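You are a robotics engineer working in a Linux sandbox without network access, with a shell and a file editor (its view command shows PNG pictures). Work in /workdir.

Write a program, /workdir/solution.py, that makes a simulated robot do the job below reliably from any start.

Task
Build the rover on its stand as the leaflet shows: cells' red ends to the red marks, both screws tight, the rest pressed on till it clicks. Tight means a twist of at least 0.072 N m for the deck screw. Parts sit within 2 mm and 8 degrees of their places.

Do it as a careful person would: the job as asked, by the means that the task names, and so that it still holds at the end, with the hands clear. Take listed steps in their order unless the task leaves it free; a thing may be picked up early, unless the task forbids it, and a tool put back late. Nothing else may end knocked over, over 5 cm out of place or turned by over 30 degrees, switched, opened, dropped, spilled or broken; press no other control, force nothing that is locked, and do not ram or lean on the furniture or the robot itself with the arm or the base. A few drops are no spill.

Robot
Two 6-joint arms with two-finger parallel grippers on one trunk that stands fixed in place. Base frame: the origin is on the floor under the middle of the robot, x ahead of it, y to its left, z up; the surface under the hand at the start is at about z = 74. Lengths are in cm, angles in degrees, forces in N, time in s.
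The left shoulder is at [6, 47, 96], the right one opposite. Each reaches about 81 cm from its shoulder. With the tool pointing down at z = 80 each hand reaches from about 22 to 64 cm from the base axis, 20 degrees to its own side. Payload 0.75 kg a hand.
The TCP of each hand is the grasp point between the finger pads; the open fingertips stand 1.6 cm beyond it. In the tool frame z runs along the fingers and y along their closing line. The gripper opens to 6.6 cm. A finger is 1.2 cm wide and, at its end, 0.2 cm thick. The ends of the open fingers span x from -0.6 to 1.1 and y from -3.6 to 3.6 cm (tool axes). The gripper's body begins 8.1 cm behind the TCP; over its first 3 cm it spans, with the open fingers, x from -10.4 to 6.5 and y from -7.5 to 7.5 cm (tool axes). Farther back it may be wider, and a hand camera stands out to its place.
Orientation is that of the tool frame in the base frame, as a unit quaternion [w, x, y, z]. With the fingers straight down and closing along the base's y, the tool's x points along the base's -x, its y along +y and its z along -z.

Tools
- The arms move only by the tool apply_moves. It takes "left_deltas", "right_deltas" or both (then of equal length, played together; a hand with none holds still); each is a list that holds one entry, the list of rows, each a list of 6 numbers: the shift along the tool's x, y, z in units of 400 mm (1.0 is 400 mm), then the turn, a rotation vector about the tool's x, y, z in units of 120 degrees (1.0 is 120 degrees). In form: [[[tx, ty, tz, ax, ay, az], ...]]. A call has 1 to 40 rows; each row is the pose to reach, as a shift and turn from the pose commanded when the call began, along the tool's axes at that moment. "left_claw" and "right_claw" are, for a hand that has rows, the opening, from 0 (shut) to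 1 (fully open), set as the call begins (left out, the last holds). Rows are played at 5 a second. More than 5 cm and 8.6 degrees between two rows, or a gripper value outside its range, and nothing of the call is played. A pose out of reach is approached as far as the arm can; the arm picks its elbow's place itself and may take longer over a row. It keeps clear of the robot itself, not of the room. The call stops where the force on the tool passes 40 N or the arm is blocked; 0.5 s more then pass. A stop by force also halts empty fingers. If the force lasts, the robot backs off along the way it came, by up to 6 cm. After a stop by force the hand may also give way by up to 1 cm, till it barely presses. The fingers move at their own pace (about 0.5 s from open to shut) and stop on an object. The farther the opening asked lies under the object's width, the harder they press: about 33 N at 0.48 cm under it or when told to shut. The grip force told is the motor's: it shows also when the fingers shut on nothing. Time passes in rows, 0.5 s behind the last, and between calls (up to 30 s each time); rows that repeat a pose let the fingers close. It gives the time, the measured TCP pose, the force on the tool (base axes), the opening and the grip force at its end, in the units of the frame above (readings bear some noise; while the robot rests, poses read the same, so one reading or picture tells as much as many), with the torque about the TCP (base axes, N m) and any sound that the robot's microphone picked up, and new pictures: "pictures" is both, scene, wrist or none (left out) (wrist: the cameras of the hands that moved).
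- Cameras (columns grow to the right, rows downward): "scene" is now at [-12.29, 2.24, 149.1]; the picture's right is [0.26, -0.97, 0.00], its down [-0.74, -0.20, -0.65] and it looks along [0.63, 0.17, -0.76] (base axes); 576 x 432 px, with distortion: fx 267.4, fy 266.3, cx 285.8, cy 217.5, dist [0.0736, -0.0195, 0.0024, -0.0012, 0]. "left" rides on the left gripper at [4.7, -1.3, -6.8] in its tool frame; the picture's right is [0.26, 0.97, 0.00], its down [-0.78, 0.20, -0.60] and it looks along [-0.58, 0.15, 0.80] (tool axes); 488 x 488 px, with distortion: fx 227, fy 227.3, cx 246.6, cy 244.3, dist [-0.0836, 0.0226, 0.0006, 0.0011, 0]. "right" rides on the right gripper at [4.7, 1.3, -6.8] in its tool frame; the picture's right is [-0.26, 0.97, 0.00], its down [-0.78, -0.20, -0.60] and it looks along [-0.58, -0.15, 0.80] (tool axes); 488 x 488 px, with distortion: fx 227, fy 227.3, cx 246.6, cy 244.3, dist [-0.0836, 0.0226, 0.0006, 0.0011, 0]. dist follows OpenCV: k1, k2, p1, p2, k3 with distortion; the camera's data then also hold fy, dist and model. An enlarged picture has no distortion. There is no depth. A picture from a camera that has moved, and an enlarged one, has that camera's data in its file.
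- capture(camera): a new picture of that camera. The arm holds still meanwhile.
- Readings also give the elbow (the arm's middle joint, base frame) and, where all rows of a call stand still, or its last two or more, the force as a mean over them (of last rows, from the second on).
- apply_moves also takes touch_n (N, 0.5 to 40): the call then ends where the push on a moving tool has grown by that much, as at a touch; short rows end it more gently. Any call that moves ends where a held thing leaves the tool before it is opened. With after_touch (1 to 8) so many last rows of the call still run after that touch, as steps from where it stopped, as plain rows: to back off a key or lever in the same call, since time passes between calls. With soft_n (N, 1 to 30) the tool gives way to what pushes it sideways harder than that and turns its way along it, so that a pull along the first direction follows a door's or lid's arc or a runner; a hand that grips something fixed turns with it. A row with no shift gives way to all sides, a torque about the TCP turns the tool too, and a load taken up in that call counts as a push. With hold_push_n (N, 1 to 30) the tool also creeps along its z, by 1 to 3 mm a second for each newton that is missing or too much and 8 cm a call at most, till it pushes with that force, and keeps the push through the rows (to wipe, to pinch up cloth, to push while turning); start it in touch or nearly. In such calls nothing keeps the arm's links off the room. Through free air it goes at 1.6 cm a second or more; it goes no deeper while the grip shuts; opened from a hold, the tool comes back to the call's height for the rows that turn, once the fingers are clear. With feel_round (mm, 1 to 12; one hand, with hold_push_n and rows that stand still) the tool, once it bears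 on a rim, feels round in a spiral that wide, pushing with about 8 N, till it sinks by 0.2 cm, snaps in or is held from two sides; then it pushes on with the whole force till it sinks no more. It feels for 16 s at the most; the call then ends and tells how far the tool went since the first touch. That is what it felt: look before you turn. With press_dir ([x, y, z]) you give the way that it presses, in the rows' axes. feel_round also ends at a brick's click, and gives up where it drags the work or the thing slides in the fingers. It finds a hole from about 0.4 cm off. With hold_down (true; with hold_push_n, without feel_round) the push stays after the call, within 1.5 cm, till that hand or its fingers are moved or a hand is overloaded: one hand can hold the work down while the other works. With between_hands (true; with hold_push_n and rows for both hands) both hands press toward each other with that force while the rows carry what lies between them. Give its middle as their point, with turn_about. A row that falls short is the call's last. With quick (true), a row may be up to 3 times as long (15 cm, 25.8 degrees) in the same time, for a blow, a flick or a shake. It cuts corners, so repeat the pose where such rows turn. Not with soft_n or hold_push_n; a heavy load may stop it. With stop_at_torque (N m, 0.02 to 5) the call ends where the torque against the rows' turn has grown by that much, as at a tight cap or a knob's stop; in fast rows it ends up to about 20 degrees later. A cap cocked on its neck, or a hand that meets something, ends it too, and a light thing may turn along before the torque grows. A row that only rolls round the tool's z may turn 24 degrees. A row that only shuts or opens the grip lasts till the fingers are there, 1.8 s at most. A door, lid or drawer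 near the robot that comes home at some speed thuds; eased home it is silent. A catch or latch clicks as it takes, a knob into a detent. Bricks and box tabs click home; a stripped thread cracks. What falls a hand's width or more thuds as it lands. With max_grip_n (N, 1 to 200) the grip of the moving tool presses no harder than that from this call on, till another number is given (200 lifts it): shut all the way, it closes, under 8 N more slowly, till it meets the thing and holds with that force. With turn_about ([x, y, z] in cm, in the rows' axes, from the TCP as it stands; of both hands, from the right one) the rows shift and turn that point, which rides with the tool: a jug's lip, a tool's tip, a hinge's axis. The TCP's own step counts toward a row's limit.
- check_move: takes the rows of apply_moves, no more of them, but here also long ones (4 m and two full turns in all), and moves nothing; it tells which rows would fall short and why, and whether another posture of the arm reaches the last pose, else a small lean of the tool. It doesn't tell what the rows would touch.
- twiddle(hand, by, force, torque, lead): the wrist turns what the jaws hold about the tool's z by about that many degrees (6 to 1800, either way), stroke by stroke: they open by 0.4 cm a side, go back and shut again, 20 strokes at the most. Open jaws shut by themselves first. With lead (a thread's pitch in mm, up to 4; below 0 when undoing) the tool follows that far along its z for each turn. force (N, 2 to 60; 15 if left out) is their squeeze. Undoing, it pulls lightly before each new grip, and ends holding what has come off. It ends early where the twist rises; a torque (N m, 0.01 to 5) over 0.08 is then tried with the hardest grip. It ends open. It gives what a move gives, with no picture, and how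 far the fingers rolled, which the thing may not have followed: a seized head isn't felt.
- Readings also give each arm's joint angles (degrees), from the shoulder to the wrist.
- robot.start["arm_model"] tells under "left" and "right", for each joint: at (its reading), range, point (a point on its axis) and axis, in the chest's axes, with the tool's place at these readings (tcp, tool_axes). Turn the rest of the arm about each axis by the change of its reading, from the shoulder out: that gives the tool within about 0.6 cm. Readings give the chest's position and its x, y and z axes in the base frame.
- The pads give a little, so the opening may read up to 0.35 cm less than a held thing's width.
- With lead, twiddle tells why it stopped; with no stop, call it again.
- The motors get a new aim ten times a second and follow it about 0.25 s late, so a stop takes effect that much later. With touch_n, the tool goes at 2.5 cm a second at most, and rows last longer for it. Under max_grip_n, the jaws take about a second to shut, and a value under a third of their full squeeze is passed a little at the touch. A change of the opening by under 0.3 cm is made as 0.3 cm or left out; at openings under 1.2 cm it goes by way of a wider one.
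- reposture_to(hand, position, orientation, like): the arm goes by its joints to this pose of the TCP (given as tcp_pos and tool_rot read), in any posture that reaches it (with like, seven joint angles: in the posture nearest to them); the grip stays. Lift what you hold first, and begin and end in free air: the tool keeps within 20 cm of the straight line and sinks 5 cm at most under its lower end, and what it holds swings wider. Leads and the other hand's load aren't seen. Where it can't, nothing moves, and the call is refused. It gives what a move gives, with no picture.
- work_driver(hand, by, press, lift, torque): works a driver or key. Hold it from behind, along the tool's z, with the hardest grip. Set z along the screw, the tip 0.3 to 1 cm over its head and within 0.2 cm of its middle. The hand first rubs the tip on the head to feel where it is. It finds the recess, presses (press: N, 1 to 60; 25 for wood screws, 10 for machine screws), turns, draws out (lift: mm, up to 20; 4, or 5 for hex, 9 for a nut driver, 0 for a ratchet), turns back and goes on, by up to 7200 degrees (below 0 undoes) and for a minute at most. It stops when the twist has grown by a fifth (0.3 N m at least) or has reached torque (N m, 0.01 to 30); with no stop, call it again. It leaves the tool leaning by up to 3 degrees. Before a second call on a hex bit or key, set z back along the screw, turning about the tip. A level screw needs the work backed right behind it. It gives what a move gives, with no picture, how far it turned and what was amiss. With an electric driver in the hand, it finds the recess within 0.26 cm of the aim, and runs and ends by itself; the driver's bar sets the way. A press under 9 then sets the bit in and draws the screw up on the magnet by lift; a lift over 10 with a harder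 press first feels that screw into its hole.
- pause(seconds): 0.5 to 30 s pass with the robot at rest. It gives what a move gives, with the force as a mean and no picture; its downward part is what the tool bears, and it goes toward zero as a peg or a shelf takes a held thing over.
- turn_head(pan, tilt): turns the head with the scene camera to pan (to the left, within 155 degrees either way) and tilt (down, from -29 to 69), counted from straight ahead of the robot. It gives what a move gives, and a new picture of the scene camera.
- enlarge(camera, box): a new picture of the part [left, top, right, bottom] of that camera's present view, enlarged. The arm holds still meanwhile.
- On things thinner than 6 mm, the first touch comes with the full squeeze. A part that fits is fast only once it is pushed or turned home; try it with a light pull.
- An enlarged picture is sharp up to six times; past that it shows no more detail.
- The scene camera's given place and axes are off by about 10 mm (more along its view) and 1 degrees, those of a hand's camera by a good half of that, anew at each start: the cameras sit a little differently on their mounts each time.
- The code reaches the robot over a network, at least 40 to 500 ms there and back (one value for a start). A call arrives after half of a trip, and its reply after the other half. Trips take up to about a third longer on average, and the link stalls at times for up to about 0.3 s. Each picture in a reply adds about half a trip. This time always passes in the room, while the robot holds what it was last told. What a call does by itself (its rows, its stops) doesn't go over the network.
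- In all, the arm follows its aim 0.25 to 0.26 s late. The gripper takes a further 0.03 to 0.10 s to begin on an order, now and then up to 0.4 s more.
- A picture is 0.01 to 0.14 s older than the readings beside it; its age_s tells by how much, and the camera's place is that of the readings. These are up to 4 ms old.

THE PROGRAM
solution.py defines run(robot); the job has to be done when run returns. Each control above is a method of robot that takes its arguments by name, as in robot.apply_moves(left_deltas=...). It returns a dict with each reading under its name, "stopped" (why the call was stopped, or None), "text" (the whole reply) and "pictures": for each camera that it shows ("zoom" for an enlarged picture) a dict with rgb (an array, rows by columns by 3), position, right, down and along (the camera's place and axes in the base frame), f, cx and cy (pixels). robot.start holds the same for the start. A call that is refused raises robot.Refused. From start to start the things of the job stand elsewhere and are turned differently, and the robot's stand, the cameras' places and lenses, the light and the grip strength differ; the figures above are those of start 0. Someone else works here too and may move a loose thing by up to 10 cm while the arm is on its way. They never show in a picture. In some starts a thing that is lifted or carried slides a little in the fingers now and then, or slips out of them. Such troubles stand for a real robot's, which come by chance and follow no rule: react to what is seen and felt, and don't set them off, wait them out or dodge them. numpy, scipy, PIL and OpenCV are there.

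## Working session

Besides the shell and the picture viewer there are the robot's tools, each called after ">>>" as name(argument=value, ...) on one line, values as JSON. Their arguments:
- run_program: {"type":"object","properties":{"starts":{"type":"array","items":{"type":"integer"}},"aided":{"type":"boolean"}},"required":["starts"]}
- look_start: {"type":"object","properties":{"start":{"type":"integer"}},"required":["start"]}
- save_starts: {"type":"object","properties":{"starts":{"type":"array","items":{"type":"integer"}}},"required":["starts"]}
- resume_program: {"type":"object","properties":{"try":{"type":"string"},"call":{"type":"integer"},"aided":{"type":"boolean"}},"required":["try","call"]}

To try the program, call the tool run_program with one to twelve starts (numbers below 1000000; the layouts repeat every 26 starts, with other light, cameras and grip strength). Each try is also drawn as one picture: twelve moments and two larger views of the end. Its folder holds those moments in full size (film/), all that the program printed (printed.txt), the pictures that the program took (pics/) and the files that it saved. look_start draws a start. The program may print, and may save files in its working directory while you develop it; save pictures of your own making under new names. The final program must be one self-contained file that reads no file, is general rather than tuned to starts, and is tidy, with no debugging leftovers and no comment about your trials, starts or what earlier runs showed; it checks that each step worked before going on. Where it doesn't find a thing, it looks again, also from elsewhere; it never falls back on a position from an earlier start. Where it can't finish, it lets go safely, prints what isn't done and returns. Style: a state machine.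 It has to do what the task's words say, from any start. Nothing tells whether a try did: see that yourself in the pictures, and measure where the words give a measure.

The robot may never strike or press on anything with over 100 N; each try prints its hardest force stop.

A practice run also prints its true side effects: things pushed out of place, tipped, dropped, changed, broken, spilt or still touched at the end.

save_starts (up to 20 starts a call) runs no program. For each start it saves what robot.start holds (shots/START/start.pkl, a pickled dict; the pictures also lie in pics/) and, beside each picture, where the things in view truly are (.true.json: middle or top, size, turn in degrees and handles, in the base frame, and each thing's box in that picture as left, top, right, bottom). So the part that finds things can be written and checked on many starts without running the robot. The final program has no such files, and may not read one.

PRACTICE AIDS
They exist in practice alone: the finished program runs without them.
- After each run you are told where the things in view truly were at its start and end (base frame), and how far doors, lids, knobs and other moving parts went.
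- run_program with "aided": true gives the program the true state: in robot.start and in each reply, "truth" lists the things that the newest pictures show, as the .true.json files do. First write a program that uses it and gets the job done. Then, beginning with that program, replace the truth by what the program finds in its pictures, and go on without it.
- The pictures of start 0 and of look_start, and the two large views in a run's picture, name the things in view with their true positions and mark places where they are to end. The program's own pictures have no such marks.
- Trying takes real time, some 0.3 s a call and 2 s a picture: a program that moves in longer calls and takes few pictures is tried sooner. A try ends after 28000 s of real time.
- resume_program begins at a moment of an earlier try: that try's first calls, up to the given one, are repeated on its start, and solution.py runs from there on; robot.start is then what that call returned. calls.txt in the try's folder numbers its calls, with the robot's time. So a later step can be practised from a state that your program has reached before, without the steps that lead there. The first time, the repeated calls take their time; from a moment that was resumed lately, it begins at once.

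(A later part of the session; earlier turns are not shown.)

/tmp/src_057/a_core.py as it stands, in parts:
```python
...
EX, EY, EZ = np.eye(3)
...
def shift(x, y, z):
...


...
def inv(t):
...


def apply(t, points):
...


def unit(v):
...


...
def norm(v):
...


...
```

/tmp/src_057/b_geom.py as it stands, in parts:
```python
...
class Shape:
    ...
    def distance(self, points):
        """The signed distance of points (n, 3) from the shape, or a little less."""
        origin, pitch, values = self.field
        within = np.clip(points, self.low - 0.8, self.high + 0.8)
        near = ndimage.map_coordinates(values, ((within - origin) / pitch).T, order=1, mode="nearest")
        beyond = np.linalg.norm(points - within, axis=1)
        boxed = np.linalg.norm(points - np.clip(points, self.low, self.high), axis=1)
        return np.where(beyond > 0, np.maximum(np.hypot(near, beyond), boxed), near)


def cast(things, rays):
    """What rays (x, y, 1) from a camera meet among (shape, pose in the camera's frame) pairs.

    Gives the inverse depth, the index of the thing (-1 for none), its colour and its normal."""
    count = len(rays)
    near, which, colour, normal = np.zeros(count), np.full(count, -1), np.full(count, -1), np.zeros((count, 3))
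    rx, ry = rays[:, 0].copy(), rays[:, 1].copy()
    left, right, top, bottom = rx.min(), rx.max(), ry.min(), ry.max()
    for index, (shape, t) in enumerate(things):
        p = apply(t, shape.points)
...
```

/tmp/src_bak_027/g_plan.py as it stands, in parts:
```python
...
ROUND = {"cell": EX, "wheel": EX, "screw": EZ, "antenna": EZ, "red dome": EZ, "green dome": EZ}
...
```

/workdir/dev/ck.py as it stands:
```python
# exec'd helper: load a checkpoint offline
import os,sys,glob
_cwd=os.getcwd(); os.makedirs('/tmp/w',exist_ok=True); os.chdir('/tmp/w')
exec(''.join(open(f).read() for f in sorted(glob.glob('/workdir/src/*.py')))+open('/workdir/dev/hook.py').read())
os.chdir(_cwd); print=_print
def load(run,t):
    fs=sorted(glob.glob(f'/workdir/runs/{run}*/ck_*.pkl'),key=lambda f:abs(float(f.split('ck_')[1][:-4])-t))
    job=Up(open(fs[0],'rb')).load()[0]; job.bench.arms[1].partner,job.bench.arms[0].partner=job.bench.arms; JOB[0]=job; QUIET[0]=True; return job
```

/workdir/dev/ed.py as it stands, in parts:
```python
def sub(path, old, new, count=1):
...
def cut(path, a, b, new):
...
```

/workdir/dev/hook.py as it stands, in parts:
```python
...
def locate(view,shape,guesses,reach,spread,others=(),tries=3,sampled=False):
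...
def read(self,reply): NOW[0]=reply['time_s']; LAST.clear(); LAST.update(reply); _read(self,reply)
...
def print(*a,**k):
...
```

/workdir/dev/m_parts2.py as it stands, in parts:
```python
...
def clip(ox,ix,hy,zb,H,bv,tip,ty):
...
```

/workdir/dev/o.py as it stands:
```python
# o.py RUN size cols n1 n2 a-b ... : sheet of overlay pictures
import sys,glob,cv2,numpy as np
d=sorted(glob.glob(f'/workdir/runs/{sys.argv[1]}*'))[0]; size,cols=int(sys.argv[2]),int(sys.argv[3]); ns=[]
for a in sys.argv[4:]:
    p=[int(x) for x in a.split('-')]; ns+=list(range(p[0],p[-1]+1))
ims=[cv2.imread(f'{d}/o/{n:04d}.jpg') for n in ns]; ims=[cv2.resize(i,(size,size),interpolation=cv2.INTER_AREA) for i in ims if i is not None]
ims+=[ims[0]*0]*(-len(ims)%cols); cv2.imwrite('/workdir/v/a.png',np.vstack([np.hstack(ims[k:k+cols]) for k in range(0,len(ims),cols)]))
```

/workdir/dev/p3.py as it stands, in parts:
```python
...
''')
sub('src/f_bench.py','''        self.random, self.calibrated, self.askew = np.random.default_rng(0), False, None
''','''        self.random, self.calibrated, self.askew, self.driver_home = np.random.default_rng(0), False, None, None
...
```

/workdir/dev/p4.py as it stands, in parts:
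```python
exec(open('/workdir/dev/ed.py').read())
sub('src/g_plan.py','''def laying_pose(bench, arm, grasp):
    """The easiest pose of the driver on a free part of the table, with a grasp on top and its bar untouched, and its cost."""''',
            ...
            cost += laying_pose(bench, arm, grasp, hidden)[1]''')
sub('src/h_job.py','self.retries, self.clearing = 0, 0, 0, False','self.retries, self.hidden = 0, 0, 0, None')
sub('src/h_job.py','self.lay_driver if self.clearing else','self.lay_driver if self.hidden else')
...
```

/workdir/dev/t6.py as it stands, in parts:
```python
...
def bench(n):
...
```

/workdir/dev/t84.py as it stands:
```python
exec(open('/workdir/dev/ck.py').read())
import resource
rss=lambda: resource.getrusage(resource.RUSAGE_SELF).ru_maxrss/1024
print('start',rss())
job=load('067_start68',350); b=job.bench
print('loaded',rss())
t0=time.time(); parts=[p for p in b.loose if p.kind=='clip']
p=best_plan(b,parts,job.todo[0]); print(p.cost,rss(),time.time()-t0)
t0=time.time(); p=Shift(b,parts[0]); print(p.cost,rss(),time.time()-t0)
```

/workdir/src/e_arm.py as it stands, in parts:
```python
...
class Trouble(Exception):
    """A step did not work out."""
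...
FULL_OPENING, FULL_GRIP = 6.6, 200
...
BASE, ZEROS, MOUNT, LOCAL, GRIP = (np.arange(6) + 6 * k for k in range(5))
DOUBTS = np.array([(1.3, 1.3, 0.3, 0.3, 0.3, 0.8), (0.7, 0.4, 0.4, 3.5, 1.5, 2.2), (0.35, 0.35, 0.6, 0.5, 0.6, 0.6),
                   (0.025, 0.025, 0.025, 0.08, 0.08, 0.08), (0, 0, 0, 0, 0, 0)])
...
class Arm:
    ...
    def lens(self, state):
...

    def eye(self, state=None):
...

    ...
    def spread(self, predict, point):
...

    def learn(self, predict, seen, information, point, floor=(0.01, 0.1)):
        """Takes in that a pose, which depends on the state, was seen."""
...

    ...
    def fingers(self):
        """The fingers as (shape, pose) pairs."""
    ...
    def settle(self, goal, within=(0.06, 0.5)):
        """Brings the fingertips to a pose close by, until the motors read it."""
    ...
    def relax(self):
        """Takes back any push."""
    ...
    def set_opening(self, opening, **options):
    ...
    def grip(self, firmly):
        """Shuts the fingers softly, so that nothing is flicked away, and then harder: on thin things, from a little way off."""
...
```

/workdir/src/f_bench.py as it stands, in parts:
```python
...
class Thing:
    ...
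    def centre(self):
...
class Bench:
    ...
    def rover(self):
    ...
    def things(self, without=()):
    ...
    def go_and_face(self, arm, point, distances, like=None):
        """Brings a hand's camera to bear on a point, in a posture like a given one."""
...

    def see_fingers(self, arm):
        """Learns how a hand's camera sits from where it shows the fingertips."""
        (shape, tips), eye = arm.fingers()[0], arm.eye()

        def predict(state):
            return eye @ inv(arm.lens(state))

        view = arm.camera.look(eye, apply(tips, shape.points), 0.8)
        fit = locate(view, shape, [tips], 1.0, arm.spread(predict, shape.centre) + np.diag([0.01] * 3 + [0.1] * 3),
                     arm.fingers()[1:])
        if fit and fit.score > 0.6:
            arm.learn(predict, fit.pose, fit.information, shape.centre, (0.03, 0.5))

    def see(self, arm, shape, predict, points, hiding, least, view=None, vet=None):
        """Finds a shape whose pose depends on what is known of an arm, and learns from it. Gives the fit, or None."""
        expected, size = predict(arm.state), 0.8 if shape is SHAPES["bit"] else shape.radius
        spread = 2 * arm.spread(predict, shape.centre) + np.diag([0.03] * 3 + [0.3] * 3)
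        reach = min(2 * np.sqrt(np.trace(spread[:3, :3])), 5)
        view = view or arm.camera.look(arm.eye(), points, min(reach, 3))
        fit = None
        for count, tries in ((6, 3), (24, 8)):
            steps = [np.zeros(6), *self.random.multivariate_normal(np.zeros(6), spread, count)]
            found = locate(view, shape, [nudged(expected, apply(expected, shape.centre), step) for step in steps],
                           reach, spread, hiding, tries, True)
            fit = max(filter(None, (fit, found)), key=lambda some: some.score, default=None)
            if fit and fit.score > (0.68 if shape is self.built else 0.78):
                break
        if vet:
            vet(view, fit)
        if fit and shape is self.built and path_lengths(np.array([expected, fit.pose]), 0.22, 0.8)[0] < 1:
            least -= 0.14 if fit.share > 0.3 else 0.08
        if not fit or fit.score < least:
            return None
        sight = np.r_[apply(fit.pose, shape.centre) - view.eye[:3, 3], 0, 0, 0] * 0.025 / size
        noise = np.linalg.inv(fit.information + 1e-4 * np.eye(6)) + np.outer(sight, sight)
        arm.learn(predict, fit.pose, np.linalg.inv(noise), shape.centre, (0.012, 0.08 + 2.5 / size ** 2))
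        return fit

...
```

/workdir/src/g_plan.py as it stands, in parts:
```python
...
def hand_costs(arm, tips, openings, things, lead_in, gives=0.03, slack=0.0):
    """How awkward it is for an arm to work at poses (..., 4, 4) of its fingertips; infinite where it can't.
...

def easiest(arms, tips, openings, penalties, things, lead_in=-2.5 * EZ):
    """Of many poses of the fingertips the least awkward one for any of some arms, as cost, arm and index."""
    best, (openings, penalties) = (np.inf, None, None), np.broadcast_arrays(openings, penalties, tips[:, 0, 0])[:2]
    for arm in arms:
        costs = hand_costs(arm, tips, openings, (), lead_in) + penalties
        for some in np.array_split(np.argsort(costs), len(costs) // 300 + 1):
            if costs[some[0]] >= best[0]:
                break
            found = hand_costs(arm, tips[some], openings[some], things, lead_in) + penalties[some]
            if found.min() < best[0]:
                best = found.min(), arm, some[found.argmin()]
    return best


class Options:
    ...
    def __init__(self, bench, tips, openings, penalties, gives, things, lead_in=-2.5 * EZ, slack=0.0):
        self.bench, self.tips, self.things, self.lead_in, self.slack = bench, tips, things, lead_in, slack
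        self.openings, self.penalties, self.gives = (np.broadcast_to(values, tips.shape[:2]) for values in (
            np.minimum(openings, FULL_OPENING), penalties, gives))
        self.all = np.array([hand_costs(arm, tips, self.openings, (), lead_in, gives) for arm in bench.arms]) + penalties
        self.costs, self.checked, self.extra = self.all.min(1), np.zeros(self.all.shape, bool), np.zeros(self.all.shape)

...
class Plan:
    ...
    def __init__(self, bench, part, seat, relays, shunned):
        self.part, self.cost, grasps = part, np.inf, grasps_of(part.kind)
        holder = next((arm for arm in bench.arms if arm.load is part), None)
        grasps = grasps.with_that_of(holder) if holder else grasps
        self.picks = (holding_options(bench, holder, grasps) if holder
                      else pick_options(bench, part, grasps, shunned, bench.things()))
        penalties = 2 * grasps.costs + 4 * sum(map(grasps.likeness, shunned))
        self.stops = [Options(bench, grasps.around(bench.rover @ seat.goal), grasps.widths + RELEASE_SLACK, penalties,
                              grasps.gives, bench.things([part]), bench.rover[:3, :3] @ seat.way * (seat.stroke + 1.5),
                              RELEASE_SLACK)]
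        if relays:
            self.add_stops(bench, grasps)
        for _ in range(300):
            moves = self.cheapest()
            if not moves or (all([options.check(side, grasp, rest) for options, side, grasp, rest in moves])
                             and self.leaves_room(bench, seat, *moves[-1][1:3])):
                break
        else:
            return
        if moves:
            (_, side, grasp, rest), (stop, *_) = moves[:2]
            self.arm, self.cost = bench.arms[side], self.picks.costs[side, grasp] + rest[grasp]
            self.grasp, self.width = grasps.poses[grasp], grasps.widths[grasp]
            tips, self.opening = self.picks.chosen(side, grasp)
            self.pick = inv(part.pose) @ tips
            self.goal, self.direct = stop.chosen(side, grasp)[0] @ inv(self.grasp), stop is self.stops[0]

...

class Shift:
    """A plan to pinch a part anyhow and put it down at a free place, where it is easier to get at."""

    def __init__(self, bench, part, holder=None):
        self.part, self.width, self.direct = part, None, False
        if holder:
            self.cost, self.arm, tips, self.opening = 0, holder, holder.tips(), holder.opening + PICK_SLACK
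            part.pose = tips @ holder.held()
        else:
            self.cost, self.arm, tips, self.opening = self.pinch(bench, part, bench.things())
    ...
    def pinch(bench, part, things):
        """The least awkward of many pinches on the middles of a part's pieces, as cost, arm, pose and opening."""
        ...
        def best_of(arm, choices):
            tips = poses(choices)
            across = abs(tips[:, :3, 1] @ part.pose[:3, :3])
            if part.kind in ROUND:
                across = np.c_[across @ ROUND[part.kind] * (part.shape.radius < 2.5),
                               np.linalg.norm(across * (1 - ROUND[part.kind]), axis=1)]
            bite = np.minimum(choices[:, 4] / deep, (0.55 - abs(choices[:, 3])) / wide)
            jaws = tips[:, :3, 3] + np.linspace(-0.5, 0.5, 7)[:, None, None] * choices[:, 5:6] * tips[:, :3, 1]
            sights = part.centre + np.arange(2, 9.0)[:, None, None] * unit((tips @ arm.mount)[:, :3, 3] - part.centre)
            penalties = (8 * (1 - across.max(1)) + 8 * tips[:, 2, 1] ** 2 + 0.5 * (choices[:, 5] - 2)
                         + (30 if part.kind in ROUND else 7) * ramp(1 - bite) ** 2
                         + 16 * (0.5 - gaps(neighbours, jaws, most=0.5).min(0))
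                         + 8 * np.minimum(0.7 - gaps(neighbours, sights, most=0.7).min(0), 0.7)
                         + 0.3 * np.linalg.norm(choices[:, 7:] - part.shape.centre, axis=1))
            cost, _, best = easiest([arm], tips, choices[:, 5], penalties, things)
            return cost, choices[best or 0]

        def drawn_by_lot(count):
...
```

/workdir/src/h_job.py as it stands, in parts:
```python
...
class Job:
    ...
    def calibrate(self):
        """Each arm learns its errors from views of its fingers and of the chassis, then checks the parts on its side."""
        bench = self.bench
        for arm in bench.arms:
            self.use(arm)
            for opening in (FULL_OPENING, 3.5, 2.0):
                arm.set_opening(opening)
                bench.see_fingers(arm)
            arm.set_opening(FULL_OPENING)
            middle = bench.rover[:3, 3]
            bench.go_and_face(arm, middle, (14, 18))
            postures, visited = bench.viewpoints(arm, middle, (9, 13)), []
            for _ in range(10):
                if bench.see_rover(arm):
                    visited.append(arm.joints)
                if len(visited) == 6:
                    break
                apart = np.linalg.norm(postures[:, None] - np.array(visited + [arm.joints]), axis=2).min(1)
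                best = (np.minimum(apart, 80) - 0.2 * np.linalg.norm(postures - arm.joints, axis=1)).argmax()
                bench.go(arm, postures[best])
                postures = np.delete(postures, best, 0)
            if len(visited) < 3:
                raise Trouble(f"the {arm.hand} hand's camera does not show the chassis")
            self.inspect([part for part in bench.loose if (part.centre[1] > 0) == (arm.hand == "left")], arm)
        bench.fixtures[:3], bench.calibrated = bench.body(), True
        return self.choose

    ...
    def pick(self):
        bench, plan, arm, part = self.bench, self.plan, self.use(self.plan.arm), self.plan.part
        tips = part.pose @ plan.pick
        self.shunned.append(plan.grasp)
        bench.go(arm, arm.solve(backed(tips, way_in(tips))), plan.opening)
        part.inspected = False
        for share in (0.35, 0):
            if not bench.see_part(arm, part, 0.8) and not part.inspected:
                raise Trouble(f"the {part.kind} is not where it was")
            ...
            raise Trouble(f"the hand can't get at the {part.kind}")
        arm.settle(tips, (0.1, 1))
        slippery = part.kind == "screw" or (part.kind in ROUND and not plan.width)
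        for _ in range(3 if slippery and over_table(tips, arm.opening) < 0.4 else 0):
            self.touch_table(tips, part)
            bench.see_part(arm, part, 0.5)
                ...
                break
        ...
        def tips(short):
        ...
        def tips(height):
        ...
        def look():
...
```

```bash
cd /workdir; cp -r src /tmp/src_before_ctx; cat > /tmp/ed1.py <<'EOF'
exec(open('/workdir/dev/ed.py').read())
# 1 pad contact
sub('src/b_geom.py','''        return np.where(beyond > 0, np.maximum(np.hypot(near, beyond), boxed), near)
''','''        return np.where(beyond > 0, np.maximum(np.hypot(near, beyond), boxed), near)

    def extents(self, origins, ways):
        """How far the shape reaches forward and back on lines from origins (..., 3) along ways; far less where one misses."""
        extents = np.full((2,) + origins.shape[:-1], -99.0)
        for planes in self.planes:
            slopes = ways @ planes[:, :3].T + 1e-9
            marks = -(origins @ planes[:, :3].T + planes[:, 3]) / slopes
            enter, leave = np.where(slopes < 0, marks, -np.inf).max(-1), np.where(slopes > 0, marks, np.inf).min(-1)
            extents = np.where(enter < leave, np.maximum(extents, [leave, -enter]), extents)
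        return extents
''')
sub('src/g_plan.py','''                across = np.c_[across @ ROUND[part.kind] * (part.shape.radius < 2.5),
                               np.linalg.norm(across * (1 - ROUND[part.kind]), axis=1)]
''','''                across = np.c_[across @ ROUND[part.kind], np.linalg.norm(across * (1 - ROUND[part.kind]), axis=1)]
''')
sub('src/g_plan.py','''            cost, _, best = easiest([arm], tips, choices[:, 5], penalties, things)
            return cost, choices[best or 0]
''','''            cost, _, best = easiest([arm], tips, choices[:, 5], penalties, things,
                                    more=lambda some: slipperiness(part, some) * (part.kind != "screw"))
            return cost, choices[best or 0]
''')
sub('src/g_plan.py','''def easiest(arms, tips, openings, penalties, things, lead_in=-2.5 * EZ):
    """Of many poses of the fingertips the least awkward one for any of some arms, as cost, arm and index."""
''','''def easiest(arms, tips, openings, penalties, things, lead_in=-2.5 * EZ, more=lambda tips: 0):
    """Of many poses of the fingertips the least awkward one for any of some arms, as cost, arm and index.

    Things and more costs are taken into account only for those that come into question."""
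''')
sub('src/g_plan.py','''            found = hand_costs(arm, tips[some], openings[some], things, lead_in) + penalties[some]
''','''            found = hand_costs(arm, tips[some], openings[some], things, lead_in) + penalties[some] + more(tips[some])
''')
sub('src/g_plan.py','''class Shift:
''','''def slipperiness(part, tips):
    """A cost for pinches, at poses (n, 4, 4) of the fingertips, in which a part bears on the pads' rims, not on their middles."""
    local, reaches = inv(part.pose) @ tips, []
    for inset in (0, 0.3):
        pad = np.array([(x, 0, -back, 1) for back in np.linspace(inset, 2.1, 6)
                        for x in np.linspace(inset - 0.5 - 0.365 * back, 0.5 - inset + 0.195 * back, 3)])
        extents = part.shape.extents(pad @ np.swapaxes(local[:, :3], 1, 2), local[:, None, :3, 1])
        reaches.append((extents + 0.103 * pad[:, 2]).max(2))
    return 25 * np.where(reaches[1] > -9, np.clip(reaches[0] - reaches[1] - 0.03, 0, 0.3), 0.6).sum(0)


class Shift:
''')
# 2 fingers
cut('src/f_bench.py','''    def see_fingers(self, arm):''','''    def see(self, arm, shape''','''    def see_fingers(self, arm, opening):
        """Learns how a hand's camera sits from where it shows the fingertips at some opening. True if it shows them."""
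        arm.set_opening(opening)
        (shape, tips), eye = arm.fingers()[0], arm.eye()

        def predict(state):
            return eye @ inv(arm.lens(state))

        view, sight = arm.camera.look(eye, apply(tips, shape.points), 1.0), unit((tips - eye)[:3, 3])
        fit = locate(view, shape, [shift(*sight * way) @ tips for way in sorted(np.arange(-2, 2.1, 0.5), key=abs)], 1.0,
                     2 * arm.spread(predict, shape.centre) + np.diag([0.01] * 3 + [0.1] * 3), arm.fingers()[1:], 6, True)
        if not fit or fit.score < 0.65:
            return False
        arm.learn(predict, fit.pose, fit.information, shape.centre, (0.03, 0.5))
        return True

''')
sub('src/h_job.py','''            for opening in (FULL_OPENING, 3.5, 2.0):
                arm.set_opening(opening)
                bench.see_fingers(arm)
            arm.set_opening(FULL_OPENING)
            middle = bench.rover[:3, 3]
            bench.go_and_face(arm, middle, (14, 18))
''','''            middle = bench.rover[:3, 3]
            sightings = sum(bench.see_fingers(arm, opening) for opening in (2.0, 3.5, FULL_OPENING))
            bench.go_and_face(arm, middle, (14, 18))
            if sightings < 3 and sightings + sum(bench.see_fingers(arm, opening) for opening in (1.0, 3.0, FULL_OPENING)) < 2:
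                raise Trouble(f"the {arm.hand} hand's camera does not show the fingers")
''')
sub('src/e_arm.py','(0.35, 0.35, 0.6, 0.5, 0.6, 0.6)','(0.45, 0.45, 0.8, 0.5, 0.6, 0.6)')
# 3 relax
sub('src/h_job.py','''        part.inspected = False
        arm.grip(firmly=bool(plan.width))
''','''        part.inspected = False
        arm.grip(firmly=bool(plan.width))
''')
sub('src/h_job.py','''        arm.settle(tips, (0.1, 1))
        slippery =''','''        arm.settle(tips, (0.1, 1))
        arm.relax()
        slippery =''')
sub('src/h_job.py','''        arm.settle(tips, (0.1, 1))
        arm.set_opening(0)
''','''        arm.settle(tips, (0.1, 1))
        arm.relax()
        arm.set_opening(0)
''')
# 4 memory
sub('src/g_plan.py','''        self.bench, self.tips, self.things, self.lead_in, self.slack = bench, tips, things, lead_in, slack
''','''        self.bench, self.tips, self.things, self.lead_in, self.slack = bench, np.float32(tips), things, lead_in, slack
''')
EOF
python3 /tmp/ed1.py; cat dev/ed.py; grep -n "see_fingers\|stops\|\.picks" dev/hook.py src/*.py
```

```text
def sub(path, old, new, count=1):
    path='/workdir/'+path; s=open(path).read(); assert old in s, (path, old); open(path,'w').write(s.replace(old,new,count))
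def cut(path, a, b, new):
    path='/workdir/'+path; s=open(path).read(); i=s.index(a); j=s.index(b,i) if b else len(s); open(path,'w').write(s[:i]+new+s[j:])
dev/hook.py:53:def brief(t): return ' | '.join(l for l in t.split('\n') if l and not re.match('(left|right)_|chest|head |time_s|(left|right) joints allow|stops so far',l))
src/f_bench.py:326:    def see_fingers(self, arm, opening):
src/g_plan.py:276:        self.picks = (holding_options(bench, holder, grasps) if holder
src/g_plan.py:279:        self.stops = [Options(bench, grasps.around(bench.rover @ seat.goal), grasps.widths + RELEASE_SLACK, penalties,
src/g_plan.py:283:            self.add_stops(bench, grasps)
src/g_plan.py:293:            self.arm, self.cost = bench.arms[side], self.picks.costs[side, grasp] + rest[grasp]
src/g_plan.py:295:            tips, self.opening = self.picks.chosen(side, grasp)
src/g_plan.py:297:            self.goal, self.direct = stop.chosen(side, grasp)[0] @ inv(self.grasp), stop is self.stops[0]
src/g_plan.py:301:        stop, (tips, opening) = self.stops[0], self.stops[0].chosen(side, grasp)
src/g_plan.py:308:    def add_stops(self, bench, grasps):
src/g_plan.py:317:                        self.stops.append(Options(bench, tips, grasps.widths + PICK_SLACK,
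src/g_plan.py:322:        costs = np.array([stop.costs for stop in self.stops])
src/g_plan.py:327:        moves, source = [], self.picks
src/g_plan.py:334:            stop = self.stops[options[:, side, grasp].argmin()]
src/g_plan.py:336:            if stop is self.stops[0]:
src/h_job.py:88:            sightings = sum(bench.see_fingers(arm, opening) for opening in (2.0, 3.5, FULL_OPENING))
src/h_job.py:90:            if sightings < 3 and sightings + sum(bench.see_fingers(arm, opening) for opening in (1.0, 3.0, FULL_OPENING)) < 2:
```

```bash
cd /workdir; cat > /tmp/ed2.py <<'EOF'
exec(open('/workdir/dev/ed.py').read())
sub('src/g_plan.py','''        else:
            return
        if moves:
''','''        else:
            moves = None
        if moves:
''')
sub('src/g_plan.py','''stop is self.stops[0]

    def leaves_room''','''stop is self.stops[0]
        del self.picks, self.stops

    def leaves_room''')
EOF
python3 /tmp/ed2.py; python3 dev/t84.py; cat > dev/t89.py <<'EOF'
exec(open('/workdir/dev/ck.py').read())
job=load('067_start56',300); b=job.bench
seen=set()
for p in b.loose:
    if p.kind in seen: continue
    seen.add(p.kind)
    t0=time.time(); c,arm,tips,op=Shift.pinch(b,p,b.things())
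    loc=inv(p.pose)@tips
    print(p.kind,p.centre.round(0),round(c,1),arm.hand,round(op,1),'slip',slipperiness(p,tips[None]).round(1),'at',loc[:3,3].round(2),'y',loc[:3,1].round(2),'z',tips[:3,2].round(2),round(time.time()-t0,1))
EOF
python3 dev/t89.py
```

```text
start 97.31640625
loaded 97.31640625
11.703489192913633 485.4609375 38.751227140426636
0.2546968176399954 485.4609375 3.502784490585327
deck [45. -8. 76.] 1.3 right 1.3 slip [0.] at [-2.26 -3.1   0.27] y [-0.01 -1.    0.  ] z [-0.    0.01 -1.  ] 5.9
wheel [52. 31. 77.] 1.2 left 3.8 slip [0.] at [ 0.98 -0.13 -0.44] y [-0.99 -0.1  -0.08] z [ 0.17  0.06 -0.98] 1.9
motor [39. 25. 75.] 0.4 left 1.3 slip [0.] at [2.12 1.97 0.42] y [-0. -1.  0.] z [ 0. -0. -1.] 1.0
cell [32. 29. 75.] 0.4 left 2.6 slip [0.] at [-0.45 -0.07 -0.52] y [-0.    0.99 -0.13] z [ 0.    0.02 -1.  ] 1.5
controller [32. 45. 75.] 1.4 left 4.5 slip [0.] at [-0.    0.01  0.19] y [ 1.  0. -0.] z [-0.  0. -1.] 2.1
sonar [60. 24. 75.] 1.8 left 5.2 slip [0.] at [-0.01 -0.2   2.19] y [ 1.   -0.03  0.  ] z [ 0.18 -0.   -0.98] 1.7
shield [64. 32. 75.] 1.5 left 4.1 slip [0.] at [0.   1.16 1.04] y [1. 0. 0.] z [ 0.12 -0.03 -0.99] 1.6
clip [34. 11. 75.] 0.2 left 1.3 slip [0.] at [1.48 0.3  0.5 ] y [-1.   -0.03  0.05] z [ 0.1 -0.  -1. ] 1.8
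red dome [61. -3. 75.] 11.6 right 2.7 slip [0.] at [-0.12  0.27  1.32] y [-0.89  0.11 -0.43] z [ 0.57  0.3  -0.77] 3.1
bumper [58. 48. 75.] -0.0 left 1.3 slip [0.] at [ 0.18 -1.27  0.4 ] y [ 0. -1.  0.] z [ 0.09 -0.08 -0.99] 1.9
antenna [34. 20. 75.] -0.0 left 1.3 slip [0.] at [0.07 0.55 4.1 ] y [ 0.99 -0.13  0.  ] z [-0. -0. -1.] 2.0
screw [ 58. -10.  74.] 5.9 right 2.1 slip [0.] at [-0.02  0.16 -0.28] y [0.98 0.21 0.03] z [ 0.45 -0.04 -0.89] 1.6
green dome [32. -0. 75.] 0.0 left 2.0 slip [0.] at [0.06 0.47 0.97] y [ 0.99 -0.13  0.  ] z [-0. -0. -1.] 2.2
```

```bash
cd /workdir; grep -n "CK call" runs/067_start70/notes.txt | tail -8; awk '/t245[0-9]/{f=1} f' runs/067_start70/notes.txt | cut -c1-190 | head -190
```

```text
880:CK call 1344
886:CK call 1347
915:CK call 1385
921:CK call 1388
928:CK call 1393
1009:CK call 1483
1054:CK call 1540
1060:CK call 1543
choose t2455 w2276 wheel
pick t2455 w2280 wheel left cost 0.5 direct True wheel tilt 10>10 w5.2 at [46. 29. 77.]
   #341 wheel 0.37 sh0.94 [ -0.     0.27   0.37   4.5  -25.76  -0.09] n1 r0.8 0.1s
  !! Trouble('the wheel is not where it was')
recover t2471 w2286 wheel
CK call 1019
choose t2472 w2286 wheel
   #342 wheel 0.63 sh0.94 [-0.04  0.31  0.37 -3.42 14.66  0.21] n49 r2.5 0.8s
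   #343 wheel 0.20 sh0.69 [ 0.96 -0.38  0.21 -1.57  0.57 -6.12] n2 r2.5 0.1s
pick t2476 w2292 wheel left cost 0.5 direct True wheel tilt 11>10 w5.2 at [46. 29. 77.]
   #344 wheel 0.55 sh0.93 [ 0.1  -0.17 -0.33  0.6  -1.86  0.1 ] n1 r0.8 0.1s
   #345 wheel 0.60 sh0.92 [ -0.     0.01   0.01   2.33 -11.71  -0.14] n1 r0.8 0.1s
carry t2495 w2301 wheel
   #346 wheel 0.73 sh0.91 [ 0.03 -0.12  0.04 -0.29 -0.4  -0.15] n7 r0.9 0.2s
   #347 wheel 0.73 sh0.92 [ 0.03 -0.12  0.03 -0.28 -0.31 -0.15] n25 r0.9 0.6s
   #348 wheel 0.71 sh0.92 [-0.    0.01 -0.01  0.04  0.8   0.07] n7 r0.9 0.2s
   #349 wheel 0.72 sh0.91 [-0.    0.01  0.    0.07 -0.06  0.05] n25 r0.9 0.7s
insert t2513 w2314 wheel
   #350 built 0.72 sh0.46 [-0.02  0.13 -0.    0.04  0.2  -0.06] n7 r0.7 0.4s
  hold 13 [ 4.36 -3.33  0.33] 50
   #351 built 0.73 sh0.73 [ 0.04  0.07 -0.03  0.23  0.03 -0.38] n7 r0.7 0.5s
   #352 built 0.78 sh0.21 [ 0.03  0.    0.05 -0.01  0.13 -0.06] n7 r0.7 0.4s
 R aim [0 0 0]: m [144   0  -6] 0.3 F [-5  7  1] g 5.09 32.0  #352
 R 0.65: m [85  4  7] 0.4 F [ 15 -15  -3] g 5.09 31.8  #352
 R 0: m [65 -2 28] 1.1 F [  7 -14   1] g 5.09 31.6  #352
 R stir0.07: m [69 -1 15] 0.2 F [-12   9   2] g 5.09 32.0  #352
 R stir0.13: m [72 -6  6] 0.4 F [-12   8   2] g 5.09 32.2  #352
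 R stir0.19: m [71 -5 11] 0.3 F [-11   8   1] g 5.09 31.8  #352
   #353 built 0.78 sh0.21 [-0.    0.01  0.04  0.05  0.23  0.62] n7 r0.7 0.3s
 R aim [0 0 0]: m [127 -11 -26] 0.3 F [ 1 -2 -4] g 5.09 32.0  #353
 R 0.65: m [81  3  7] 0.5 F [ 14 -15  -3] g 5.09 32.0  #353
 R 0: m [13  0 44] 0.5 F [-11   6   1] g 5.09 32.3  #353
 R 8: m [1 0 2] 0.3 F [  8 -14   4] g 5.09 31.6  #353
 R 13: m [-4 -1 -2] 0.3 F [  0 -13   2] g 5.09 32.2  #353
   > 1068 apply_moves heard: snap
 R 16: m [-16   5  11] 0.6 F [ -3 -13   2] g 5.09 32.0 snap #353
CK call 1074
choose t2614 w2404 wheel
pick t2614 w2405 wheel left cost 2.0 direct True wheel tilt 10>15 w5.2 at [51.  6. 77.]
   #354 wheel 0.76 sh0.93 [  0.01  -0.12   0.23  -0.92 -12.82  -0.52] n1 r0.8 0.1s
   #355 wheel 0.71 sh0.94 [ -0.07  -0.06   0.1   -0.24 -17.9    0.59] n1 r0.8 0.1s
carry t2632 w2413 wheel
   #356 wheel 0.70 sh0.91 [ 0.   -0.03 -0.04  0.5  -0.52 -0.74] n7 r0.9 0.3s
   #357 wheel 0.71 sh0.91 [-0.   -0.02 -0.06  0.51  0.62 -0.74] n25 r0.9 0.7s
   #358 wheel 0.70 sh0.91 [-0.08 -0.03 -0.12  1.47  3.53  0.33] n7 r0.9 0.3s
   #359 wheel 0.71 sh0.91 [-0.1  -0.12 -0.34  1.92 -2.89 -0.09] n25 r0.9 0.8s
   #360 wheel 0.70 sh0.91 [ 0.01  0.08  0.18 -0.65 -1.74 -0.13] n7 r0.9 0.4s
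   #361 wheel 0.70 sh0.91 [ 0.01  0.08  0.18 -0.65 -1.74 -0.13] n25 r0.9 0.9s
insert t2652 w2430 wheel
   #362 built 0.67 sh0.37 [-0.03  0.    0.04 -0.5   0.18  0.09] n7 r0.8 0.6s
   #363 built 0.68 sh0.36 [-0.03  0.    0.04 -0.51  0.16  0.15] n25 r0.8 1.3s
  hold 16 [ 3.97 -3.64  0.32] 40
   #364 built 0.70 sh0.75 [-0.    0.   -0.03  0.2   0.07  1.06] n7 r0.7 0.6s
   #365 built 0.74 sh0.18 [ 0.01 -0.08  0.05 -0.42  0.1  -0.13] n7 r0.7 0.5s
 R aim [0 0 0]: m [-139   -2    3] 0.2 F [-5  2  2] g 4.99 30.2  #365
 R 0.65: m [-89   3   2] 0.3 F [-14   8   2] g 4.99 30.3  #365
 R 0: m [-81  17   7] 0.8 F [-3  9  0] g 4.99 30.7  #365
 R stir0.07: m [-85   2   8] 0.2 F [11 -2 -4] g 4.99 30.7  #365
 R stir0.13: m [-84   1   4] 0.5 F [14 -2 -5] g 4.99 30.7  #365
 R stir0.19: m [-84   1   5] 0.1 F [13 -3 -3] g 4.99 30.0  #365
   #366 built 0.74 sh0.18 [ 0.06  0.06  0.04 -0.23 -0.03 -0.1 ] n7 r0.7 0.4s
 R aim [0 0 0]: m [-146    3    7] 0.2 F [ 4 -3 -3] g 4.99 30.7  #366
 R 0.65: m [-105   13    7] 0.2 F [-10   8   5] g 4.99 30.1  #366
 R stir0.07: m [-102    4   -2] 0.3 F [14 -3 -4] g 4.99 30.0  #366
 R stir0.13: m [-102   -7   -3] 0.1 F [15 -2 -3] g 4.99 30.4  #366
 R stir0.19: m [-100  -13   -7] 0.1 F [13 -2 -5] g 4.99 30.6  #366
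watch t2740 w2527 wheel
   #367 built 0.69 sh0.19 [ 0.02  0.06  0.05 -0.38  0.16 -0.12] n7 r0.7 0.4s
   #368 wheel 0.71 sh0.91 [-0.   -0.09 -0.12  0.15  1.93  0.7 ] n7 r0.9 0.3s
   #369 wheel 0.71 sh0.91 [-0.02 -0.13 -0.22  0.43  1.31  0.61] n25 r0.9 0.7s
insert t2758 w2543 wheel
   #370 built 0.67 sh0.32 [ 0.02  0.05  0.05 -0.41  0.11  0.03] n7 r0.7 0.4s
   #371 built 0.67 sh0.31 [ 0.02  0.05  0.04 -0.47  0.16 -0.09] n25 r0.7 1.1s
  hold 16 [ 3.97 -3.64  0.32] 40
   #372 built 0.69 sh0.78 [-0.   -0.09 -0.01  0.18  0.03 -0.56] n7 r0.7 0.5s
   #373 built 0.70 sh0.20 [ 0.01  0.03  0.03 -0.12  0.03  0.16] n7 r0.7 0.3s
 R aim [0 0 0]: m [-141    0    0] 0.2 F [-10   4   1] g 4.99 30.0  #373
 R 0.65: m [-94  -9 -14] 0.6 F [-13   9   1] g 4.99 30.3  #373
 R stir0.07: m [-90   1  -3] 0.1 F [14 -4 -3] g 4.99 30.5  #373
 R stir0.13: m [-90  -3  -2] 0.2 F [14 -3 -4] g 4.99 30.1  #373
 R 0: m [-87  14 -20] 1.0 F [-5 10  0] g 4.99 31.0  #373
 R stir0.19: m [-88 -10   4] 0.3 F [14 -4 -4] g 4.99 30.8  #373
   #374 built 0.69 sh0.20 [-0.01 -0.    0.04 -0.26  0.09 -0.11] n7 r0.7 0.4s
 R aim [0 0 0]: m [-136   -6  -10] 0.3 F [ 4 -2  2] g 4.99 30.3  #374
 R 0.65: m [-117   -7  -15] 0.6 F [-12   9   2] g 4.99 30.2  #374
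 R stir0.07: m [-115   -9    2] 0.1 F [13 -3 -4] g 4.99 29.7  #374
 R stir0.13: m [-113  -13    2] 0.3 F [13 -3 -3] g 4.99 30.4  #374
 R stir0.19: m [-112   -7    6] 0.1 F [14 -4 -4] g 4.99 30.1  #374
   #375 built 0.72 sh0.20 [ 0.01  0.04  0.02 -0.23  0.08 -0.01] n7 r0.7 0.5s
 R aim [0 0 0]: m [-139   -4    1] 0.2 F [-2  1 -4] g 4.99 30.5  #375
 R 0.65: m [-114    3   -3] 0.6 F [-11   8   2] g 4.99 30.2  #375
 R stir0.07: m [-110    1   18] 0.3 F [ 7  0 -4] g 4.99 30.4  #375
 R stir0.13: m [-109   -5    4] 0.2 F [14 -3 -4] g 4.99 30.4  #375
 R stir0.19: m [-109   -3    2] 0.3 F [14 -2 -4] g 4.99 30.2  #375
watch t2875 w2672 wheel
   #376 built 0.67 sh0.20 [ 0.02  0.01  0.04 -0.22  0.08  0.04] n7 r0.7 0.4s
   #377 built 0.69 sh0.20 [ 0.01  0.01  0.04 -0.28  0.12 -0.08] n25 r0.7 1.0s
   #378 wheel 0.70 sh0.91 [ 0.   -0.21 -0.   -0.12 -1.25 -0.2 ] n7 r0.9 0.3s
   #379 wheel 0.71 sh0.91 [-0.02 -0.27 -0.14  0.41  2.53 -0.05] n25 r0.9 0.6s
insert t2893 w2689 wheel
   #380 built 0.68 sh0.35 [ 0.   -0.02 -0.01  0.01  0.05 -0.03] n7 r0.7 0.5s
   #381 built 0.68 sh0.35 [ 0.   -0.01 -0.    0.03  0.04 -0.03] n25 r0.7 1.4s
  hold 16 [ 3.97 -3.64  0.32] 40
   #382 built 0.73 sh0.75 [-0.   -0.01 -0.02  0.08  0.09 -0.08] n7 r0.7 0.6s
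   #383 built 0.72 sh0.19 [-0.    0.02  0.03 -0.15  0.13  0.11] n7 r0.7 0.5s
 R aim [0 0 0]: m [-146   -9   -6] 0.3 F [ 3 -1  1] g 4.99 30.5  #383
 R 0.65: m [-91   3  -8] 0.5 F [-4  4  2] g 4.99 30.4  #383
 R stir0.07: m [-86  12  11] 0.5 F [14 -3 -4] g 4.99 30.7  #383
 R 0: m [-82  23  -1] 0.8 F [ 0 10 -1] g 4.99 30.7  #383
 R stir0.13: m [-83   7  15] 0.4 F [15 -3 -4] g 4.99 30.4  #383
 R stir0.19: m [-83   4   6] 0.5 F [15 -3 -4] g 4.99 30.3  #383
   #384 built 0.66 sh0.18 [-0.    0.03 -0.01  0.01 -0.15 -0.23] n7 r0.7 0.4s
   #385 built 0.67 sh0.18 [-0.    0.03 -0.02  0.   -0.18 -0.22] n25 r0.7 1.1s
 R aim [0 0 0]: m [-141   -1    2] 0.1 F [-10   4   2] g 4.99 30.2  #385
 R 0.65: m [-116    6   -5] 0.5 F [-13   9   3] g 4.99 30.2  #385
 R stir0.07: m [-113    9   13] 0.5 F [ 7  1 -4] g 4.99 30.2  #385
 R stir0.13: m [-112    3   13] 0.1 F [14 -3 -4] g 4.99 30.6  #385
 R stir0.19: m [-111    1   18] 0.4 F [ 9 -1 -4] g 4.99 30.1  #385
   #386 built 0.71 sh0.18 [ 0.01 -0.04 -0.03 -0.11 -0.18  0.29] n7 r0.7 0.4s
 R aim [0 0 0]: m [-141    9    2] 0.3 F [-2  1  2] g 4.99 30.7  #386
 R 0.65: m [-115   -2   -7] 0.6 F [-12   9   2] g 4.99 30.4  #386
 R stir0.07: m [-110   -3   11] 0.3 F [13 -2 -4] g 4.99 30.2  #386
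 R stir0.13: m [-110   -5   10] 0.2 F [15 -3 -4] g 4.99 30.3  #386
 R stir0.19: m [-112   -7    6] 0.2 F [14 -2 -4] g 4.99 30.0  #386
   #387 built 0.69 sh0.20 [-0.03 -0.04 -0.04  0.03 -0.2  -0.02] n7 r0.7 0.5s
 R aim [ 0 12  4]: m [-143    3   -8] 0.3 F [-13   5   2] g 4.99 30.6  #387
 R 0.65: m [-116   14   -6] 0.4 F [-12  10   2] g 4.99 30.3  #387
 R stir0.07: m [-112   11    9] 0.3 F [ 9 -2 -5] g 4.99 30.1  #387
 R stir0.13: m [-111   10   13] 0.4 F [15 -3 -4] g 4.99 29.9  #387
 R stir0.19: m [-108    4   11] 0.3 F [15 -3 -5] g 4.99 30.3  #387
  !! Trouble('the wheel does not go into its place')
recover t3053 w2854 wheel
set_down t3066 w2863 wheel
   > 1245 apply_moves heard: thud | stopped in row 11 (left hand): the held thing left the tool; the commanded pose is now the measured one
  !! Trouble('the left arm was stopped: stopped in row 11 (left hand): the held thing left the tool; the commanded pose is now the measured one')
recover t3071 w2865 wheel
   > 1246 reposture_to heard: thud
CK call 1247
choose t3073 w2866 wheel
hunt t3073 w2866 wheel
   #388 wheel 0.18 sh0.74 [  -0.08   -2.5     0.26   -5.15   -0.12 -175.17] n50 r3.0 0.2s
   #389 wheel 0.62 sh0.72 [ 1.08  0.32 -0.32 64.37 -8.   13.33] n700 r2.6 0.9s
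   #390 wheel 0.38 sh0.80 [  -1.44   -0.63    0.35 -123.83  -13.58  119.61] n700 r2.6 0.9s
   #391 wheel 0.42 sh1.00 [ 0.02 -0.81  0.86 -2.94 -6.86  1.08] n1 r2.5 0.1s
   #392 wheel 0.07 sh1.00 [  1.86   1.2    0.48  -9.2    5.39 102.71] n50 r3.0 0.2s
   #393 wheel 0.51 sh0.34 [ -0.12  -0.46  -0.5  -45.51   7.33  51.28] n700 r2.6 0.8s
   #394 wheel 0.16 sh0.29 [-0.35 -1.25 -0.07 12.02 -5.29  4.7 ] n1 r2.5 0.1s
   #395 wheel 0.23 sh0.62 [ -0.37   1.76   0.41   0.75   1.87 -30.39] n50 r3.0 0.2s
   #396 wheel 0.06 sh1.00 [  0.46  -3.88   0.63   4.69   0.34 179.18] n50 r3.0 0.2s
   #397 wheel 0.52 sh0.81 [   1.63    0.77    0.78   12.15   54.12 -171.02] n700 r2.6 0.9s
   #398 wheel 0.38 sh1.00 [  1.47  -1.02   1.33 -12.77 -57.17 169.61] n700 r2.6 0.9s
   #399 wheel 0.20 sh1.00 [-0.64 -3.54 -1.63  0.55 -4.14  0.65] n1 r2.5 0.1s
   #400 wheel 0.48 sh0.56 [-3.41 -1.21 -3.91 11.76 13.   -0.81] n700 r2.6 0.9s
   #401 wheel 0.36 sh0.43 [ 1.12 -2.82 -1.05 63.4  48.62 99.51] n700 r2.6 1.0s
   #402 wheel 0.11 sh0.68 [ -0.28  -1.28  -0.08   9.23  -0.25 177.61] n50 r3.0 0.2s
   #403 wheel 0.09 sh0.99 [  1.42   3.9    0.04   1.11  -0.22 136.69] n50 r3.0 0.2s
   #404 wheel 0.55 sh0.71 [   0.91   -0.95    0.41 -123.05  -82.72   17.24] n700 r2.6 1.2s
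   #405 wheel 0.48 sh1.00 [  1.33   0.63   0.51 -44.05 -19.4  -54.67] n700 r2.6 1.1s
   #406 wheel 0.66 sh0.77 [ -1.54   0.51  -2.96  -8.2   22.57 106.21] n700 r2.6 1.3s
   #407 wheel 0.55 sh0.86 [-0.31 -0.59  1.02 -1.32 -0.27 -0.02] n1 r2.5 0.1s
CK call 1281
choose t3131 w2914 wheel
pick t3131 w2914 wheel left cost 0.2 direct True wheel tilt 25>20 w5.2 at [34. 21. 84.]
   #408 wheel 0.44 sh0.94 [ 0.72 -0.5   0.73  5.49  4.04 -0.34] n1 r0.8 0.2s
  !! Trouble('the wheel is not where it was')
recover t3139 w2917 wheel
CK call 1284
choose t3140 w2917 wheel
   #409 wheel 0.41 sh0.82 [ 0.22 -1.84  0.11 -3.   -2.39  1.8 ] n1 r2.5 0.1s
hunt t3143 w2919 wheel
   #410 wheel 0.39 sh0.61 [   0.85   -3.3    -0.12   -0.96   -0.14 -178.9 ] n50 r3.0 0.2s
   #411 wheel 0.71 sh0.63 [  1.28  -2.27   1.74 -22.2   91.51 -15.49] n700 r2.6 1.0s
   #412 wheel 0.66 sh0.87 [  -2.64    1.02   -0.67 -115.9   -27.54  115.92] n700 r2.6 1.2s
   #413 wheel 0.42 sh0.19 [  2.38  -0.31  -2.84  40.57  96.19 -86.6 ] n700 r2.6 1.2s
   #414 wheel 0.36 sh1.00 [-0.25 -3.24  0.24  3.56 -3.07  0.41] n1 r2.5 0.1s
   #415 wheel 0.68 sh0.86 [ 0.48 -0.63 -1.83 -6.62  1.87 -0.44] n1 r2.5 0.1s
CK call 1292
choose t3157 w2930 wheel
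pick t3157 w2931 wheel left cost 2.3 direct True wheel tilt 8>30 w5.2 at [34. 19. 80.]
   #416 wheel -0.16 sh0.98 [-0.24  0.51  1.35  0.85 20.2  -0.6 ] n1 r0.8 0.2s
  !! Trouble('the wheel is not where it was')
recover t3162 w2934 wheel
CK call 1295
choose t3164 w2934 wheel
   #417 wheel 0.28 sh0.45 [ 2.26 -1.64  1.06  0.3   5.22  3.38] n1 r2.5 0.1s
hunt t3167 w2936 wheel
   #418 wheel 0.37 sh0.67 [  0.27   3.08   0.04  -0.76   0.52 107.36] n50 r3.0 0.1s
   #419 wheel 0.13 sh1.00 [  0.    -0.35  -0.1    2.22   0.06 173.45] n50 r3.0 0.2s
   #420 wheel 0.45 sh1.00 [  2.36   1.07   0.4   21.69  84.92 -94.19] n700 r2.6 1.0s
   #421 wheel 0.42 sh1.00 [  1.32  -0.43   0.92 -32.68  32.1  -91.99] n700 r2.6 0.9s
```

```bash
cd /workdir; python3 dev/o.py 067_start70 480 4 344 346 354 355 356 359 360 365 368 369 378 379; grep -n "wheel" src/c_shapes.py; grep -n "^def wheel" -A16 src/c_shapes.py
```

```text
5:# Each part's frame is parallel to it when the part is fitted (the left motor, wheel and cell are turned).
103:def wheel_solids():
164:          "wheel": wheel_solids(), "bit": bit_solids(), "handle": handle_solids(), "driver": bit_solids() + handle_solids(),
188:         "wheel": ("black", [-EZ], [EX, (-1, 0, -0.25)])}
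191:PROPPED = {"wheel": [resting("wheel", -EZ, 0.4)], "deck": [resting("deck", -EZ, 1.2)]}
195:ROUND = {"cell": EX, "wheel": EX, "screw": EZ, "antenna": EZ, "red dome": EZ, "green dome": EZ}  # about these axes
196:KIT = {"deck": 1, "wheel": 2, "motor": 2, "cell": 2, "controller": 1, "sonar": 1, "shield": 1, "clip": 2, "red dome": 1,
103:def wheel_solids():
104-    tyre = lathe([(2.43, 0), (2.6, 0.17), (2.6, 1.69), (2.43, 1.86)], "black", sides=40)
105-    return moved(TO_X, tyre + rod(0.605, (-0.52, 0), "yellow") + spot(0.28, -0.52, "black")
106-                 + rod(1.79, (1.86, 1.88), "yellow", sides=32) + spot(0.49, 1.88, "grey"))
107-
108-
109-def bit_solids():
110-    """The end of the electric driver's shaft, from the tip."""
111-    return (lathe([(0.08, 0), (0.25, 0.55), (0.3, 0.97), (0.3, 2.44)], "shiny", sides=12)
112-            + rod(0.335, (2.44, 4.0), "shiny", sides=16))
113-
114-
115-def handle_solids():
116-    body = solid([(x, y, 16.59 + side * (4.745 + 0.617 * np.cos(a))) for a in (0.05, 0.5, 1.0, 1.57) for side in (1, -1)
117-                  for x, y in rounded(*[1.477 + 0.617 * np.sin(a)] * 2, 0.617 * np.sin(a))], "red", 60)
118-    return (rod(0.335, (4.0, 8.64), "shiny", sides=16) + lathe([(0.69, 8.64), (1.44, 9.45), (1.44, 11.23)], "black")
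119-            + body + mirrored(box((2.0, 2.104), (-1.294, 1.294), (12.62, 19.0), "black"), 0)
```

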